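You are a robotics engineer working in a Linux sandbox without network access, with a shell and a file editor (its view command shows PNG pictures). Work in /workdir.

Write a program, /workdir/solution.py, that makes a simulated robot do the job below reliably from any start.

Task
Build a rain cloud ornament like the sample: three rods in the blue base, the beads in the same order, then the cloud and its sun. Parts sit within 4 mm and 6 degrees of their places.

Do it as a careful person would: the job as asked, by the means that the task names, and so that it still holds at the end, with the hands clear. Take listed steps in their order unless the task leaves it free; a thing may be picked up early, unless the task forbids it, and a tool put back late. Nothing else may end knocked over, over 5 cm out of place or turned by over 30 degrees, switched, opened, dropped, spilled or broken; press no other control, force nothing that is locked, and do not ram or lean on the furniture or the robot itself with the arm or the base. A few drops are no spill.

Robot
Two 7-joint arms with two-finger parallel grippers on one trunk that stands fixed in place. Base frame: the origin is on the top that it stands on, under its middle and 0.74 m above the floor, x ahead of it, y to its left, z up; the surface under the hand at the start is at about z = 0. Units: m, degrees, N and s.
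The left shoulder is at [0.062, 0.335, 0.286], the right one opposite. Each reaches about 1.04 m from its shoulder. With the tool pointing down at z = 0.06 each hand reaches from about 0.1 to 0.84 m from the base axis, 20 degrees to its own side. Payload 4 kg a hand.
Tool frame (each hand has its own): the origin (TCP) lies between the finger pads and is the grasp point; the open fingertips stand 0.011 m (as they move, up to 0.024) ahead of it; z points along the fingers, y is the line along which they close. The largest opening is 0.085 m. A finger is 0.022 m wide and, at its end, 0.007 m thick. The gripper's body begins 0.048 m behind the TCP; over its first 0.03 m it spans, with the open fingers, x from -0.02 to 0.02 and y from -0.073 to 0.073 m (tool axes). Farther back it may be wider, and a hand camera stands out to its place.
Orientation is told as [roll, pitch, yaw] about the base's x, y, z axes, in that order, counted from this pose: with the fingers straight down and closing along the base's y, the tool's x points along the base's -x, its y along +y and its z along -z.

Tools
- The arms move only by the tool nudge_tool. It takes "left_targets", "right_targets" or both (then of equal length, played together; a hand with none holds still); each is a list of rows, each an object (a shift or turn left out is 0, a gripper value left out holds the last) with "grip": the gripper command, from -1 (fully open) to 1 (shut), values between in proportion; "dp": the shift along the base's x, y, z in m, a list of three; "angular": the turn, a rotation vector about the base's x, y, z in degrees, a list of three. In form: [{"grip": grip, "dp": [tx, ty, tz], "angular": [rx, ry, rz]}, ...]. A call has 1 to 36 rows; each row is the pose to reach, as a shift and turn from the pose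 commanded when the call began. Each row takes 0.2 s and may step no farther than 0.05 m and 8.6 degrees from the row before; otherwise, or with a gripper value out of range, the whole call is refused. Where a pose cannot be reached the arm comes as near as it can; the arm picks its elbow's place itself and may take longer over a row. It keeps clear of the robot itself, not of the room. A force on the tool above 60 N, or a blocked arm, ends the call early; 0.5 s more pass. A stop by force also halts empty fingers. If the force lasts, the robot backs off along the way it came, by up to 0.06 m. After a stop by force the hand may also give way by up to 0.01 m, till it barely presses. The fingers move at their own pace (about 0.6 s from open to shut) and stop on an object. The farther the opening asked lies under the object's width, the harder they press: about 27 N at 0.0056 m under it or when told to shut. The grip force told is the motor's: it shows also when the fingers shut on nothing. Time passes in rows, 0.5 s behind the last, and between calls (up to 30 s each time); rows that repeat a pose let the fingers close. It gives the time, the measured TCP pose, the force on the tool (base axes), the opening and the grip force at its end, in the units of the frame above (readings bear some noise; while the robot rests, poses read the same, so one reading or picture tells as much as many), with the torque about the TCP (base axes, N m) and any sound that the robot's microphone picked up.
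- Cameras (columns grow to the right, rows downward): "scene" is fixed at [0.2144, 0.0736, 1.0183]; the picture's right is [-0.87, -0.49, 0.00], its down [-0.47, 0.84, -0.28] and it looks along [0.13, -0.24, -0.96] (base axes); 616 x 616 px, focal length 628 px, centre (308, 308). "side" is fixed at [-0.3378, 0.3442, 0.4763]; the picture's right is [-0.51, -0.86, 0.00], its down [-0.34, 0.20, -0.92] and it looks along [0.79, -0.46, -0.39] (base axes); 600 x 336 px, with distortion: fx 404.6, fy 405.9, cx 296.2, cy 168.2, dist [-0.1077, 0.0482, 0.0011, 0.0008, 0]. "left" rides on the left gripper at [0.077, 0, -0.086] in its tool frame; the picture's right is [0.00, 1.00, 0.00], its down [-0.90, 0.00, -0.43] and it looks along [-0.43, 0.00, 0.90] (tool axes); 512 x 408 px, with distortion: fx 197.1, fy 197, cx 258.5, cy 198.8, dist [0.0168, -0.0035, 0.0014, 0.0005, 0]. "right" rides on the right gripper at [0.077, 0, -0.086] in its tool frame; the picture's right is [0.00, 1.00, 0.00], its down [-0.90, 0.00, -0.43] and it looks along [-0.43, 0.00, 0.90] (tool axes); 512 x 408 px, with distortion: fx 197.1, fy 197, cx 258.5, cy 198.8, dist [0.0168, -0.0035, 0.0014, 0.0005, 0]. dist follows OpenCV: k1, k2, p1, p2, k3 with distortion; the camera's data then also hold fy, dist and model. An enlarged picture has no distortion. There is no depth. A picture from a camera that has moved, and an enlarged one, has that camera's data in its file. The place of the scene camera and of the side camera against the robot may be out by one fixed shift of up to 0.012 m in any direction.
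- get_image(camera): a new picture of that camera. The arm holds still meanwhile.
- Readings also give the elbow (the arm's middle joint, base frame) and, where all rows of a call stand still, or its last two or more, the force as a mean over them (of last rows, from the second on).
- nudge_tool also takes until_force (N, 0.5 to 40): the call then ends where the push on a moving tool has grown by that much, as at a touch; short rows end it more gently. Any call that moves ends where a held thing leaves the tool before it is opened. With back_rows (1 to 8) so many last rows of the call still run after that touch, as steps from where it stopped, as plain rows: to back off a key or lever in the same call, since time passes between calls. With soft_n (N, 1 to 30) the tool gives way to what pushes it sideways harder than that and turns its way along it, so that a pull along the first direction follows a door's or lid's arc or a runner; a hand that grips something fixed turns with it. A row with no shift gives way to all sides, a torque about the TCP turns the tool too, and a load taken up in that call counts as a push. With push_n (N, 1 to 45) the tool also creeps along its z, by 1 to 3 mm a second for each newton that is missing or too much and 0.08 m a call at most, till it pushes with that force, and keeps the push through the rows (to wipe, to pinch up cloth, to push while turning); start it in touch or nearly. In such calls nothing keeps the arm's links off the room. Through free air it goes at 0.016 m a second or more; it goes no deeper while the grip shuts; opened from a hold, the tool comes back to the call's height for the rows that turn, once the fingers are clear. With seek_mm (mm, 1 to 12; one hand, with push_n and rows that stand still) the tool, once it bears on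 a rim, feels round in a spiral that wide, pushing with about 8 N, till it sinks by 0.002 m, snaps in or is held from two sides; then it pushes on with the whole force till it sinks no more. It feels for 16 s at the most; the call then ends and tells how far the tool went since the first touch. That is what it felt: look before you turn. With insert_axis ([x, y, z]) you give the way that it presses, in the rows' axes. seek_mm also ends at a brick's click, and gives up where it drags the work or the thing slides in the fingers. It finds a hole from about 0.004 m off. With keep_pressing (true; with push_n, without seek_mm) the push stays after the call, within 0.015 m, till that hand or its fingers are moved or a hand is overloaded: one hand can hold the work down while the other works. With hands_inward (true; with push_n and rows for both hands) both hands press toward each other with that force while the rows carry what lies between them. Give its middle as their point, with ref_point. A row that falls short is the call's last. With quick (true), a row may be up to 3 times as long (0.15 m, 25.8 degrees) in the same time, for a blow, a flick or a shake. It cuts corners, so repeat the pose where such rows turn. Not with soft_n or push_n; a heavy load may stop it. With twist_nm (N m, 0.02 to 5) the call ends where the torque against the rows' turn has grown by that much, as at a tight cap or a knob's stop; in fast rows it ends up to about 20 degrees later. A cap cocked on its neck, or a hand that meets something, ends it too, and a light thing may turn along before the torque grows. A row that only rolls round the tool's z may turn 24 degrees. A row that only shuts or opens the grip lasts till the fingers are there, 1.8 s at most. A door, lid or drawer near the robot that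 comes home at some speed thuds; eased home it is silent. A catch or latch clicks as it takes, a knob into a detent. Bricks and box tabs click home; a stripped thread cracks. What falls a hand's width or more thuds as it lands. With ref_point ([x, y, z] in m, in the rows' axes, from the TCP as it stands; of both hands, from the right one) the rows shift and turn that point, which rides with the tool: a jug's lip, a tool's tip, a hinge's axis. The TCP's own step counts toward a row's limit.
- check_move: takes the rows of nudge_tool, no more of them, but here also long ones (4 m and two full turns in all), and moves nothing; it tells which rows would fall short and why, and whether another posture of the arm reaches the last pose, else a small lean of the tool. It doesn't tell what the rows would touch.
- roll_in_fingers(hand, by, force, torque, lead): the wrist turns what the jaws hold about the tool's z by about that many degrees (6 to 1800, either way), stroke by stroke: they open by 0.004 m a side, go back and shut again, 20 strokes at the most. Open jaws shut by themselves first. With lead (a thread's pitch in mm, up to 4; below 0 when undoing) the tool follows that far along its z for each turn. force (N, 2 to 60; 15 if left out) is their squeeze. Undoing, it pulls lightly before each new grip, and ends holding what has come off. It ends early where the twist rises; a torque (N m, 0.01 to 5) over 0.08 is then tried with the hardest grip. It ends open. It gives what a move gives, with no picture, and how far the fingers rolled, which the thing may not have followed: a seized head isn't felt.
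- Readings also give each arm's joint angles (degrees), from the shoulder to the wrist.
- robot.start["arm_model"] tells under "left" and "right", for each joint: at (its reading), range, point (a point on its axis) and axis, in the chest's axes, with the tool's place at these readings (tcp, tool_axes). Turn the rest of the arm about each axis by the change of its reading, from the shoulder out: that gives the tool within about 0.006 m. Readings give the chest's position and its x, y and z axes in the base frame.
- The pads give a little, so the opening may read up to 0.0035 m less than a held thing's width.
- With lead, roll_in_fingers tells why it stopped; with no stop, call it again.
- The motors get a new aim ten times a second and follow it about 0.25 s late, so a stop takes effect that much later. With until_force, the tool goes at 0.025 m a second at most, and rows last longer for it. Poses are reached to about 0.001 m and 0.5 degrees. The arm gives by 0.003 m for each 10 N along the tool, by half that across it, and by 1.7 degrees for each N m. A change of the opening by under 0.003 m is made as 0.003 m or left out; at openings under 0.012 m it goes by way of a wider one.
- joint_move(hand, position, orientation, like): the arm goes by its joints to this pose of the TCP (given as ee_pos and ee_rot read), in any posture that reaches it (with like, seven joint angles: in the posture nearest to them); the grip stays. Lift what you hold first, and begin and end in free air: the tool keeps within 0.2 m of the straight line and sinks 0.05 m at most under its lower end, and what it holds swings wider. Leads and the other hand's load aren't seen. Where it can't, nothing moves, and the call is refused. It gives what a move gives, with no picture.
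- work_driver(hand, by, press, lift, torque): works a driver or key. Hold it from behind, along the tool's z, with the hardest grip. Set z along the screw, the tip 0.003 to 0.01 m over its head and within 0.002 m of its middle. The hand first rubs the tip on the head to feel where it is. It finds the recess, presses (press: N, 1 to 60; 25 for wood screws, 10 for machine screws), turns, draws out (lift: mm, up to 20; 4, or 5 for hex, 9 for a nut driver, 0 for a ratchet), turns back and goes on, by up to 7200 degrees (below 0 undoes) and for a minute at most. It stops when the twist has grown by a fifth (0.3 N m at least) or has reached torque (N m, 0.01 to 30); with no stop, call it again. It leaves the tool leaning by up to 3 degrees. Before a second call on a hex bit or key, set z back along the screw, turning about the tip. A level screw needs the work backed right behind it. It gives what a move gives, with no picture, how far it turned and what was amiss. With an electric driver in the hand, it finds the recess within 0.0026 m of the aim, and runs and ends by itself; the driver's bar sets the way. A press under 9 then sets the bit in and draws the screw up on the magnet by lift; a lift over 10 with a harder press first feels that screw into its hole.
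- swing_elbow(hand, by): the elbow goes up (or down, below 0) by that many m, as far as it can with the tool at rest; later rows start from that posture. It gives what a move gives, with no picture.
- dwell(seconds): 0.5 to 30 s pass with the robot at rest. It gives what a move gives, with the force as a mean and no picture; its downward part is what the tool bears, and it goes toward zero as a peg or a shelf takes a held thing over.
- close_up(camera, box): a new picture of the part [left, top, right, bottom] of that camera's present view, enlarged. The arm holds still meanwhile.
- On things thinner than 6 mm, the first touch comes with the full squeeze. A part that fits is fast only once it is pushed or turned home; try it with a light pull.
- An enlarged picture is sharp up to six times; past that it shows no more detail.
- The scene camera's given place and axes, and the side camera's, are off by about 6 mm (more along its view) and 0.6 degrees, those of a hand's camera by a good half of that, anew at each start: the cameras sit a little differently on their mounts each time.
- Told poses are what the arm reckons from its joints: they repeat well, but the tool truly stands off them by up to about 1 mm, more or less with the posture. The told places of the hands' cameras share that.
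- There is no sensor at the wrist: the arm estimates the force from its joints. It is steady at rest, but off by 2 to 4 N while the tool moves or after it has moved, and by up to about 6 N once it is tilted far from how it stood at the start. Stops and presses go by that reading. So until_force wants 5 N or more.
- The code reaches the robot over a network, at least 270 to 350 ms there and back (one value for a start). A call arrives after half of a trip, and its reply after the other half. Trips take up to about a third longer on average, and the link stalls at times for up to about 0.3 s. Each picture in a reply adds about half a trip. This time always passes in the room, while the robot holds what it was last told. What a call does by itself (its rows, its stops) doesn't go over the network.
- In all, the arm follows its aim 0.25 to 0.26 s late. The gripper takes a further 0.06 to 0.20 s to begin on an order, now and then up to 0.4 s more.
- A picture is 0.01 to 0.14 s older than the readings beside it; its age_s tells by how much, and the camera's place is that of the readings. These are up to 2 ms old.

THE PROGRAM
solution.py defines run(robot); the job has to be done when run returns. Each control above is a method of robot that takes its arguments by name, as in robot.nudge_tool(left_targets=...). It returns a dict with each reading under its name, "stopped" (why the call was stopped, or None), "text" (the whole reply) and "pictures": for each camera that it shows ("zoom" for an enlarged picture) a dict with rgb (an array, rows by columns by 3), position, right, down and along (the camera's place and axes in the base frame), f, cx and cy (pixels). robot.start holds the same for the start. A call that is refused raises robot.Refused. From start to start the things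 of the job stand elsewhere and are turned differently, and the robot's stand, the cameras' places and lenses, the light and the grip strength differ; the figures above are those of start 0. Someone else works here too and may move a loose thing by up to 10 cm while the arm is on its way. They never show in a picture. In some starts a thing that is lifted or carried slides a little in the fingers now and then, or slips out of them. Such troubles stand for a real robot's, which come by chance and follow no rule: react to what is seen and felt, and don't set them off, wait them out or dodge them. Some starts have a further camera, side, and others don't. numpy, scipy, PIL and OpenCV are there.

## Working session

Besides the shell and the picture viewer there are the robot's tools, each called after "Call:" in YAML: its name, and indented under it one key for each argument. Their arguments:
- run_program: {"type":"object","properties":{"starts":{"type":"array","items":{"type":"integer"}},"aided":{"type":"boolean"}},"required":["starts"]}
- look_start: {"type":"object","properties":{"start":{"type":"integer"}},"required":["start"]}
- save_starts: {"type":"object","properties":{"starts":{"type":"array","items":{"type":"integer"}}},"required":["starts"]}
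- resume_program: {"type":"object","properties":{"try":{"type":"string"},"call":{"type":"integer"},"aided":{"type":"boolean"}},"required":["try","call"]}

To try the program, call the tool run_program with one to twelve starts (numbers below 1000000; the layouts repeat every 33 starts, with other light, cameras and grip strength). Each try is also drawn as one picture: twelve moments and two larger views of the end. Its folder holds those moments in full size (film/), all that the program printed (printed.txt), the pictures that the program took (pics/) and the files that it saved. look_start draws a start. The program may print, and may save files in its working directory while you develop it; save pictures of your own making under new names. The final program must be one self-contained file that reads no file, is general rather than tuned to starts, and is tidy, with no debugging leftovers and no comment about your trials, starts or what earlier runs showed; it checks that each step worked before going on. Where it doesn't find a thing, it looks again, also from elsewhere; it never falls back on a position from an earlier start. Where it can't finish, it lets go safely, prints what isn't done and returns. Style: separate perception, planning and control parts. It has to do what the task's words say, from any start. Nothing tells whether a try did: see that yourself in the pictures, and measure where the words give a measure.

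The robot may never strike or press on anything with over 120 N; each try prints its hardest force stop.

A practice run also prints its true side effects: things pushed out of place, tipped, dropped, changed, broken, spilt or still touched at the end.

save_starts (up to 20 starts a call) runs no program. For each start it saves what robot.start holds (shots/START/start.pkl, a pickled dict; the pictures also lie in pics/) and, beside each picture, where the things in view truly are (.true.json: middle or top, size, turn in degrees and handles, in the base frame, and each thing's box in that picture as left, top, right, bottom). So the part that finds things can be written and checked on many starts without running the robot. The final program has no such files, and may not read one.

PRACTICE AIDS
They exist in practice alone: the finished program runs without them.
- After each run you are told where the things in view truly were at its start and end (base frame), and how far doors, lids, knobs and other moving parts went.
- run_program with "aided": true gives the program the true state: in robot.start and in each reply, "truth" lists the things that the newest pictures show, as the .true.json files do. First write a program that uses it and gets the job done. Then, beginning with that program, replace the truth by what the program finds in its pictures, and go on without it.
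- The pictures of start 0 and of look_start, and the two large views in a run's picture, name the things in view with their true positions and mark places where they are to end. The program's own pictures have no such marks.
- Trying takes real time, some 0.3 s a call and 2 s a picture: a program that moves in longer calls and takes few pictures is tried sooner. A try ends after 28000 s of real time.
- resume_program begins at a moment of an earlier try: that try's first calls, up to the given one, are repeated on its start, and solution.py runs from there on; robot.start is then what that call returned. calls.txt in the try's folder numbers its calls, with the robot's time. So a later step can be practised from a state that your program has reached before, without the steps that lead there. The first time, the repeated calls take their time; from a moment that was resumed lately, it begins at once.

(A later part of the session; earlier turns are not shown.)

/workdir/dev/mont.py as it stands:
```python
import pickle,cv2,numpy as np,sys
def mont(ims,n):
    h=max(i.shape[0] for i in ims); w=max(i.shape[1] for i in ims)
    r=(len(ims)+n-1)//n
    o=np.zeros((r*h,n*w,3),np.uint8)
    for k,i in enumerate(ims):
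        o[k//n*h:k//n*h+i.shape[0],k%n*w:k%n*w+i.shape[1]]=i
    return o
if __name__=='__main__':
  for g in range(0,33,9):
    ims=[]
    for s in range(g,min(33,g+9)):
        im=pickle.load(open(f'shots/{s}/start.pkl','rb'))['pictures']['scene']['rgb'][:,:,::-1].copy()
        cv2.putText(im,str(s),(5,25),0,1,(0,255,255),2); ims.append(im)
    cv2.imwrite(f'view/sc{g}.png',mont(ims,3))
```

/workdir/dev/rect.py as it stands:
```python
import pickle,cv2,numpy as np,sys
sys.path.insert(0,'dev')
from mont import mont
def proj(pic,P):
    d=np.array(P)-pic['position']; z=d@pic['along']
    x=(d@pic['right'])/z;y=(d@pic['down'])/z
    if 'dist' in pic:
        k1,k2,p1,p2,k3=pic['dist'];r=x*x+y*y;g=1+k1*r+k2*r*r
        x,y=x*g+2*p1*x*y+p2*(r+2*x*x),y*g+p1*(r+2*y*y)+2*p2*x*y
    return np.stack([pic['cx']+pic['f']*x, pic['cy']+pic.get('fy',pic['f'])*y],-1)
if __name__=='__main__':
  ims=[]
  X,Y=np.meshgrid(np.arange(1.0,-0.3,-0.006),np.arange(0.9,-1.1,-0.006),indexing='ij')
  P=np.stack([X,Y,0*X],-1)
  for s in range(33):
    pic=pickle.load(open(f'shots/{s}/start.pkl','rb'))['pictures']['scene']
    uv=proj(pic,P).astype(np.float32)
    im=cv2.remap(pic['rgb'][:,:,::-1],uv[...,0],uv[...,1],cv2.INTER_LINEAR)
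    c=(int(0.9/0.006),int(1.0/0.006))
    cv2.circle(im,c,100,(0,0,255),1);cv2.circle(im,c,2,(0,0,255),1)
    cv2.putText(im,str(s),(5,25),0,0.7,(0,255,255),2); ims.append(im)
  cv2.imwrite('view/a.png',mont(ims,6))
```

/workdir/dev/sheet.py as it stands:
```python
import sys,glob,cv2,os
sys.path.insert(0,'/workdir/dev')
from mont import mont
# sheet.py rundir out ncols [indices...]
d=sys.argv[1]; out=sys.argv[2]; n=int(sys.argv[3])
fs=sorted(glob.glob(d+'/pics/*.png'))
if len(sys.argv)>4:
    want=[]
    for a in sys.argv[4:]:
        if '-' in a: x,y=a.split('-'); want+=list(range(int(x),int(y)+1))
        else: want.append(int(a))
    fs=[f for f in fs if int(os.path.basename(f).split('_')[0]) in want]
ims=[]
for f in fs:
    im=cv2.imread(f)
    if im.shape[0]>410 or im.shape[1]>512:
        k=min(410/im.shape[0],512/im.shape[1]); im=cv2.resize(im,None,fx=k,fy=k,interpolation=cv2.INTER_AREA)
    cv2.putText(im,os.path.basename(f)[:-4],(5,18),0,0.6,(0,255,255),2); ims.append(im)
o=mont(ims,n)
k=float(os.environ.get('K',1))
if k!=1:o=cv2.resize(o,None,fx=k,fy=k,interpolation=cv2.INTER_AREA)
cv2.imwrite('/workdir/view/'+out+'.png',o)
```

Call:
run_program:
  starts: [0]

```text
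start 0: the program ran to its end; ended at 85 s after 44 calls; force stops 0; side effects: cloud sun is still touched; picture: runs/005_start0/film.png
truly, at the start (base frame, m): ornament base middle [0.492, -0.104, 0.015], turned 179.0 degrees; raindrop bead middle [0.311, 0.224, 0.014], turned -46.0 degrees; raindrop bead middle [0.472, 0.114, 0.014], turned -140.0 degrees; raindrop bead middle [0.331, -0.09, 0.014], turned -35.0 degrees; raindrop bead middle [0.334, -0.139, 0.014], turned -23.0 degrees; raindrop bead middle [0.337, -0.034, 0.014], turned -111.0 degrees; raindrop bead middle [0.472, -0.021, 0.014], turned 106.0 degrees; raindrop bead middle [0.245, 0.197, 0.014], turned 158.0 degrees; raindrop bead middle [0.189, -0.23, 0.014], turned 30.0 degrees; raindrop bead middle [0.441, 0.066, 0.014], turned 120.0 degrees; brass rod middle [0.396, -0.335, 0.076], turned -108.0 degrees; brass rod middle [0.382, -0.378, 0.076], turned -108.0 degrees; brass rod middle [0.368, -0.421, 0.076], turned -108.0 degrees; plywood cloud middle [0.343, -0.24, 0.029], turned -5.0 degrees; plywood sun middle [0.319, -0.426, 0.039], turned -108.0 degrees; sample ornament middle [0.537, -0.408, 0.121], turned -82.0 degrees
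truly, at the end (base frame, m): ornament base middle [0.492, -0.104, 0.015], turned 179.0 degrees; raindrop bead middle [0.311, 0.224, 0.014], turned -46.0 degrees; raindrop bead middle [0.472, 0.114, 0.014], turned -140.0 degrees; raindrop bead middle [0.331, -0.09, 0.014], turned -35.0 degrees; raindrop bead middle [0.334, -0.139, 0.014], turned -23.0 degrees; raindrop bead middle [0.337, -0.034, 0.014], turned -111.0 degrees; raindrop bead middle [0.472, -0.021, 0.014], turned 106.0 degrees; raindrop bead middle [0.245, 0.197, 0.014], turned 158.0 degrees; raindrop bead middle [0.189, -0.23, 0.014], turned 30.0 degrees; raindrop bead middle [0.441, 0.066, 0.014], turned 120.0 degrees; brass rod middle [0.395, -0.335, 0.076], turned -108.0 degrees; brass rod middle [0.382, -0.378, 0.076], turned -108.0 degrees; brass rod middle [0.368, -0.421, 0.076], turned -108.0 degrees; plywood cloud middle [0.343, -0.239, 0.029], turned -5.0 degrees; plywood sun middle [0.401, -0.051, 0.324], turned -91.0 degrees; bead board middle [0.276, 0.047, 0.01], turned -82.0 degrees
.3427, -0.2407, 0.2504] [0.0, 0.1, 175.1] [2.9, 2.9, -15.1, 114.9, 0.9, 62.2, -23.2] [0.8, 0.1, -0.8] 0.0144 None 41.1 [] 5.72
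right go [ 0.343 -0.24   0.056] [  0.   0. 175.] -> [0.3429, -0.2399, 0.0564] [-0.1, 0.1, 175.1] [10.4, 27.3, -9.0, 133.1, 11.8, 20.1, -34.4] [0.2, 1.1, -0.6] 0.0144 None 43.0 [] 4.86
right go [ 0.343 -0.24   0.056] [  0.   0. 175.] -> [0.3424, -0.2401, 0.0561] [-0.1, 0.0, 175.1] [10.5, 27.3, -8.9, 133.2, 11.8, 20.1, -34.4] [0.8, 1.3, -0.2] 0.04 None 44.5 [] 1.94
right go [ 0.343 -0.24   0.25 ] [  0.   0. 175.] -> [0.3423, -0.2401, 0.2499] [-0.1, 0.1, 175.1] [3.1, 2.9, -14.9, 115.0, 0.8, 62.0, -23.3] [1.1, 0.9, -0.2] 0.04 None 46.5 [] 1.79
right go [ 0.319 -0.426  0.25 ] [ 0.  0. 72.] -> [0.3186, -0.4264, 0.2498] [0.0, -0.1, 72.1] [-16.1, -0.3, 4.8, 118.3, -0.1, 62.1, -87.1] [0.0, 1.5, -0.9] 0.04 None 50.0 [] 3.68
right go [ 0.319 -0.426  0.25 ] [  0.   0. 162.] -> [0.3188, -0.4263, 0.2503] [0.0, -0.1, 162.0] [-15.3, -0.3, 5.3, 118.1, 0.0, 62.3, 2.6] [0.6, 1.8, 0.6] 0.04 None 53.7 [] 2.83
right go [ 0.319 -0.426  0.065] [  0.   0. 162.] -> [0.3184, -0.4258, 0.0653] [0.0, -0.3, 162.1] [-17.5, 23.8, 3.9, 136.4, -4.5, 20.2, 7.4] [0.4, 0.9, -1.0] 0.04 None 56.2 [] 1.96
right go [ 0.319 -0.426  0.065] [  0.   0. 162.] -> [0.3185, -0.4258, 0.0657] [0.0, -0.1, 162.1] [-17.6, 23.7, 3.8, 136.5, -4.6, 20.0, 7.5] [0.5, 1.0, -0.5] 0.0379 None 57.5 [] 1.43
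right go [ 0.319 -0.426  0.25 ] [  0.   0. 162.] -> [0.319, -0.4254, 0.2502] [0.0, -0.1, 162.0] [-14.5, -0.3, 6.0, 118.2, 0.0, 62.3, 2.5] [2.2, 0.7, -2.5] 0.0379 None 59.3 [] 2.29
right go [ 0.4  -0.05  0.35] [  0.   0. 179.] -> [0.3995, -0.0498, 0.3501] [0.1, -0.1, 178.8] [22.7, 19.5, -24.6, 76.6, 8.1, 85.6, -48.0] [1.5, 0.5, 0.5] 0.0379 None 62.9 [] 3.56
left go [0.4  0.15 0.33] [  0. -55. -90.] -> [0.3998, 0.1506, 0.3303] [0.2, -55.1, -90.1] [-7.8, 13.0, 5.7, 113.9, -55.6, 79.5, -52.0] [-0.6, 2.9, 0.3] 0.0853 None 65.2 [] 1.78
left jm [0.0, 0.15, 0.4] [0, 30, 90] [157.2 -35.9   0.  118.3  27.5  85.5 -66.4] -> [0.0, 0.1505, 0.3995] [-0.1, 30.1, 90.1] [149.7, -35.9, -1.7, 118.4, 25.4, 82.8, -61.3] None 73.3 10.69
left jm [0.25, 0.1, 0.25] [0, -25, -160] [ 30.6  13.2   0.  108.5 -19.7  75.7 -42.8] -> [0.25, 0.0997, 0.2502] [0.1, -25.0, -160.1] [32.3, 13.1, 2.3, 108.5, -20.1, 75.9, -42.0] None 80.1 7.94
left jm [0.4, 0.23, 0.05] [0, -45, -170] [  6.4  57.9   0.   82.  -11.6  84.  -10.5] -> [0.4002, 0.2307, 0.0497] [-0.2, -45.0, -169.8] [6.2, 58.0, 0.1, 81.9, -11.5, 84.1, -10.5] None 83.7 3.69
```

```bash
cd /workdir; head -42 runs/005_start0/printed.txt | grep -v '^[a-z_ ]*: ' | cut -c1-260; python3 dev/sheet.py runs/005_start0 a 4 1-80
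```

```text
right go [ 0.45 -0.4   0.33] [-0.1 -0.1 -0. ] -> [0.4494, -0.3999, 0.3292] [-0.1, -0.3, 0.0] [39.0, 18.8, 67.9, 90.6, -17.6, 82.2, -149.8] [0.8, 0.1, -0.5] 0.0853 None 1.1 [] 1.07
right jm [0.4, -0.15, 0.25] [0, 0, 90] [  27.9   13.9    0.   101.6   -0.    64.6 -117.9] -> [0.3994, -0.1499, 0.2501] [-0.1, 0.0, 89.9] [29.1, 13.6, 1.6, 101.8, -0.4, 64.4, -117.4] None 5.2 3.44
left jm [0.4, 0.08, 0.33] [0, -55, -90] [ -0.6  12.3   0.  114.8 -60.5  70.2 -58. ] -> [0.4, 0.0798, 0.3301] [0.0, -55.1, -90.0] [0.1, 12.2, 1.1, 114.9, -60.7, 70.5, -57.7] None 16.1 9.95
right go [ 0.4  -0.15  0.25] [ 0.  0. 90.] -> [0.3995, -0.1501, 0.2499] [-0.1, 0.0, 89.9] [29.1, 13.7, 1.7, 101.8, -0.4, 64.4, -117.4] [1.4, -0.5, -0.4] 0.0405 None 18.2 [] 1.23
right go [ 0.4  -0.15  0.25] [ 0.  0. 90.] -> [0.3995, -0.1501, 0.2499] [-0.1, 0.0, 89.9] [29.1, 13.7, 1.7, 101.8, -0.4, 64.4, -117.4] [1.5, -0.5, -0.4] 0.0244 None 19.9 [] 1.15
right go [ 0.4  -0.15  0.25] [  0.   0. 179.] -> [0.4, -0.1503, 0.2496] [0.2, -0.1, 179.2] [17.9, 14.6, -12.4, 101.1, 3.6, 64.8, -32.2] [1.2, 1.1, -1.2] 0.0244 None 23.6 [] 2.82
right go [ 0.4  -0.15  0.25] [  0.   0. 179.] -> [0.3999, -0.1503, 0.2497] [0.2, -0.1, 179.0] [18.0, 14.6, -12.3, 101.1, 3.6, 64.8, -32.4] [1.3, 1.1, -1.2] 0.0405 None 25.4 [] 1.05
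right go [ 0.343 -0.24   0.25 ] [  0.   0. 175.] -> [0.3425, -0.2398, 0.2498] [0.1, 0.2, 175.0] [9.5, 2.7, -8.5, 115.2, 0.6, 62.0, -23.2] [-0.2, 0.3, -1.1] 0.0405 None 27.0 [] 1.37
right go [ 0.343 -0.24   0.055] [  0.   0. 175.] -> [0.3427, -0.2401, 0.0546] [0.0, 0.0, 175.0] [13.4, 27.3, -5.1, 133.2, 7.1, 19.6, -29.7] [-0.3, 0.9, -0.6] 0.0405 None 29.0 [] 1.61
right go [ 0.343 -0.24   0.055] [  0.   0. 175.] -> [0.3428, -0.2401, 0.0554] [0.0, 0.0, 175.0] [13.4, 27.2, -5.2, 133.3, 7.0, 19.8, -29.7] [-0.2, 1.4, -1.4] 0.0144 None 30.4 [] 2.4
right go [ 0.343 -0.24   0.2  ] [  0.   0. 175.] -> [0.3421, -0.24, 0.2009] [0.0, 0.1, 175.0] [9.4, 6.9, -8.9, 121.2, 1.4, 51.9, -24.1] [0.9, 0.8, -0.2] 0.0144 None 32.1 [] 3.93
right go [ 0.4  -0.12  0.35] [  0.   0. 179.] -> [0.4001, -0.12, 0.3504] [-0.1, -0.1, 178.9] [20.4, 12.7, -14.3, 84.5, 3.0, 83.2, -35.7] [0.6, 0.6, -2.1] 0.0144 None 34.6 [] 4.81
right go [ 0.4  -0.05  0.33] [-60.   0. 179.] -> [0.3999, -0.0499, 0.3301] [-60.0, 0.1, 179.1] [-10.8, 14.8, -15.4, 117.5, -66.2, 64.6, 35.3] [-0.3, 5.1, 0.7] 0.0144 None 37.6 [] 5.67
right go [ 0.343 -0.24   0.25 ] [  0.   0. 175.] -> [0.3427, -0.2407, 0.2504] [0.0, 0.1, 175.1] [2.9, 2.9, -15.1, 114.9, 0.9, 62.2, -23.2] [0.8, 0.1, -0.8] 0.0144 None 41.1 [] 5.72
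right go [ 0.343 -0.24   0.056] [  0.   0. 175.] -> [0.3429, -0.2399, 0.0564] [-0.1, 0.1, 175.1] [10.4, 27.3, -9.0, 133.1, 11.8, 20.1, -34.4] [0.2, 1.1, -0.6] 0.0144 None 43.0 [] 4.86
right go [ 0.343 -0.24   0.056] [  0.   0. 175.] -> [0.3424, -0.2401, 0.0561] [-0.1, 0.0, 175.1] [10.5, 27.3, -8.9, 133.2, 11.8, 20.1, -34.4] [0.8, 1.3, -0.2] 0.04 None 44.5 [] 1.94
right go [ 0.343 -0.24   0.25 ] [  0.   0. 175.] -> [0.3423, -0.2401, 0.2499] [-0.1, 0.1, 175.1] [3.1, 2.9, -14.9, 115.0, 0.8, 62.0, -23.3] [1.1, 0.9, -0.2] 0.04 None 46.5 [] 1.79
right go [ 0.319 -0.426  0.25 ] [ 0.  0. 72.] -> [0.3186, -0.4264, 0.2498] [0.0, -0.1, 72.1] [-16.1, -0.3, 4.8, 118.3, -0.1, 62.1, -87.1] [0.0, 1.5, -0.9] 0.04 None 50.0 [] 3.68
right go [ 0.319 -0.426  0.25 ] [  0.   0. 162.] -> [0.3188, -0.4263, 0.2503] [0.0, -0.1, 162.0] [-15.3, -0.3, 5.3, 118.1, 0.0, 62.3, 2.6] [0.6, 1.8, 0.6] 0.04 None 53.7 [] 2.83
right go [ 0.319 -0.426  0.065] [  0.   0. 162.] -> [0.3184, -0.4258, 0.0653] [0.0, -0.3, 162.1] [-17.5, 23.8, 3.9, 136.4, -4.5, 20.2, 7.4] [0.4, 0.9, -1.0] 0.04 None 56.2 [] 1.96
right go [ 0.319 -0.426  0.065] [  0.   0. 162.] -> [0.3185, -0.4258, 0.0657] [0.0, -0.1, 162.1] [-17.6, 23.7, 3.8, 136.5, -4.6, 20.0, 7.5] [0.5, 1.0, -0.5] 0.0379 None 57.5 [] 1.43
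right go [ 0.319 -0.426  0.25 ] [  0.   0. 162.] -> [0.319, -0.4254, 0.2502] [0.0, -0.1, 162.0] [-14.5, -0.3, 6.0, 118.2, 0.0, 62.3, 2.5] [2.2, 0.7, -2.5] 0.0379 None 59.3 [] 2.29
right go [ 0.4  -0.05  0.35] [  0.   0. 179.] -> [0.3995, -0.0498, 0.3501] [0.1, -0.1, 178.8] [22.7, 19.5, -24.6, 76.6, 8.1, 85.6, -48.0] [1.5, 0.5, 0.5] 0.0379 None 62.9 [] 3.56
```

View /workdir/view/a.png

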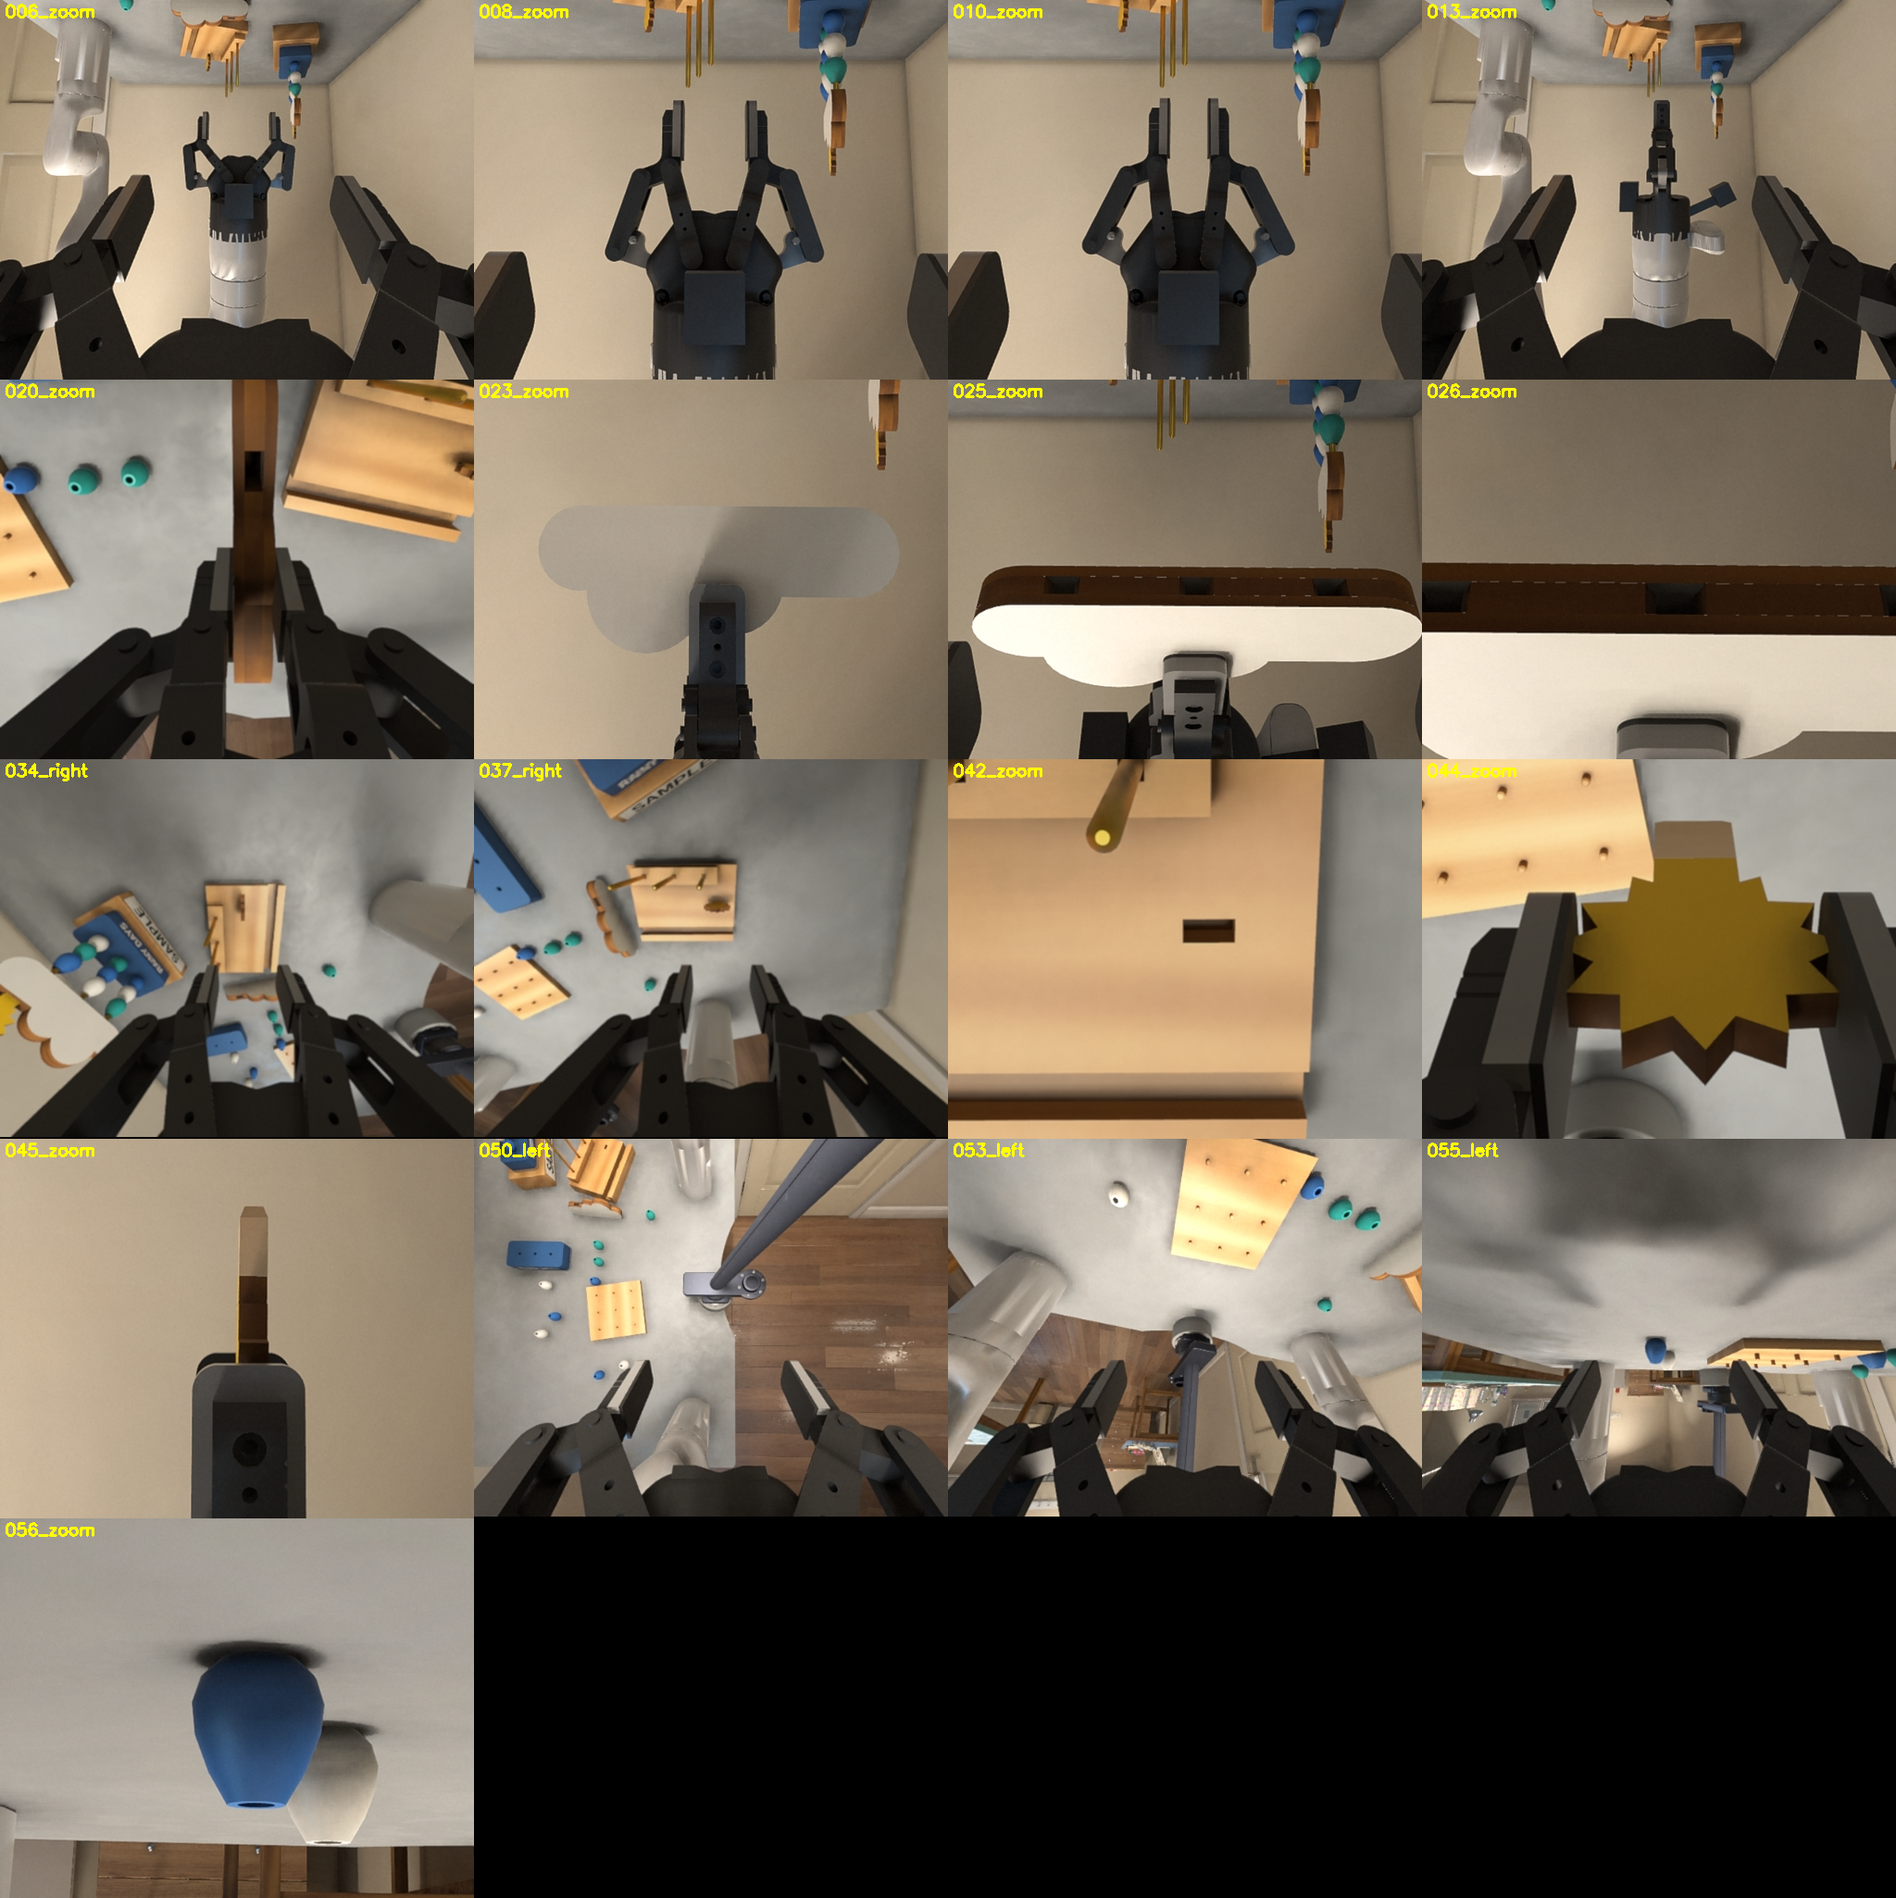

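```bash
cd /workdir; cat > dev/grid.py <<'E'
import json,cv2,numpy as np,sys
sys.path.insert(0,'/workdir/dev')
from rect import proj
from mont import mont
def load(f):
    d=json.load(open(f+'.json')); p={k:(np.array(v) if isinstance(v,list) else v) for k,v in d.items()}
    p['rgb']=cv2.imread(f+'.png')[:,:,::-1].copy(); return p
def grid(pic,o,u,v,ur,vr,res,step=10):
    U,V=np.meshgrid(np.arange(ur[0],ur[1],res),np.arange(vr[1],vr[0],-res))
    P=np.array(o)+U[...,None]*np.array(u)/1000+V[...,None]*np.array(v)/1000
    uv=(proj(pic,P)-0.5).astype(np.float32)
    im=cv2.remap(pic['rgb'][:,:,::-1],uv[...,0],uv[...,1],cv2.INTER_CUBIC); g=im.copy()
    for a in range(int(np.ceil(ur[0]/step))*step,ur[1],step):
        x=int(round((a-ur[0])/res)); cv2.line(g,(x,0),(x,9999),(0,255,0),1); cv2.putText(im,str(a),(x+1,10),0,0.33,(0,0,255),1);cv2.putText(g,str(a),(x+1,10),0,0.33,(0,0,255),1)
    for a in range(int(np.ceil(vr[0]/step))*step,vr[1],step):
        y=int(round((vr[1]-a)/res)); cv2.line(g,(0,y),(9999,y),(0,255,0),1); cv2.putText(im,str(a),(1,y-1),0,0.33,(0,0,255),1);cv2.putText(g,str(a),(1,y-1),0,0.33,(0,0,255),1)
    return cv2.addWeighted(im,0.75,g,0.25,0)
E
python3 - <<'E'
import sys;sys.path.insert(0,'dev')
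from grid import *
d='runs/005_start0/pics/'
a=grid(load(d+'008_zoom'),[0.3995,-0.15,0.25],[1,0,0],[0,0,1],(-110,110),(-30,150),0.35,20)
b=grid(load(d+'013_zoom'),[0.4,-0.15,0.25],[1,0,0],[0,0,1],(-110,150),(-30,190),0.42,20)
c=grid(load(d+'023_zoom'),[0.4,-0.1125,0.295],[1,0,0],[0,0,1],(-80,80),(-10,70),0.25)
e=grid(load(d+'044_zoom'),[0.404,-0.0505,0.295],[0,1,0],[0,0,1],(-30,30),(-10,62),0.14,5)
f=grid(load(d+'045_zoom'),[0.401,-0.045,0.295],[1,0,0],[0,0,1],(-30,30),(-10,62),0.14,5)
g=grid(load(d+'056_zoom'),[0.311,0.224,0],[-0.14,0.99,0],[0,0,1],(-20,20),(-5,32),0.07,5)
cv2.imwrite('view/a.png',mont([a,b,c,e,f,g],3))
E
```

```text
(no output)
```

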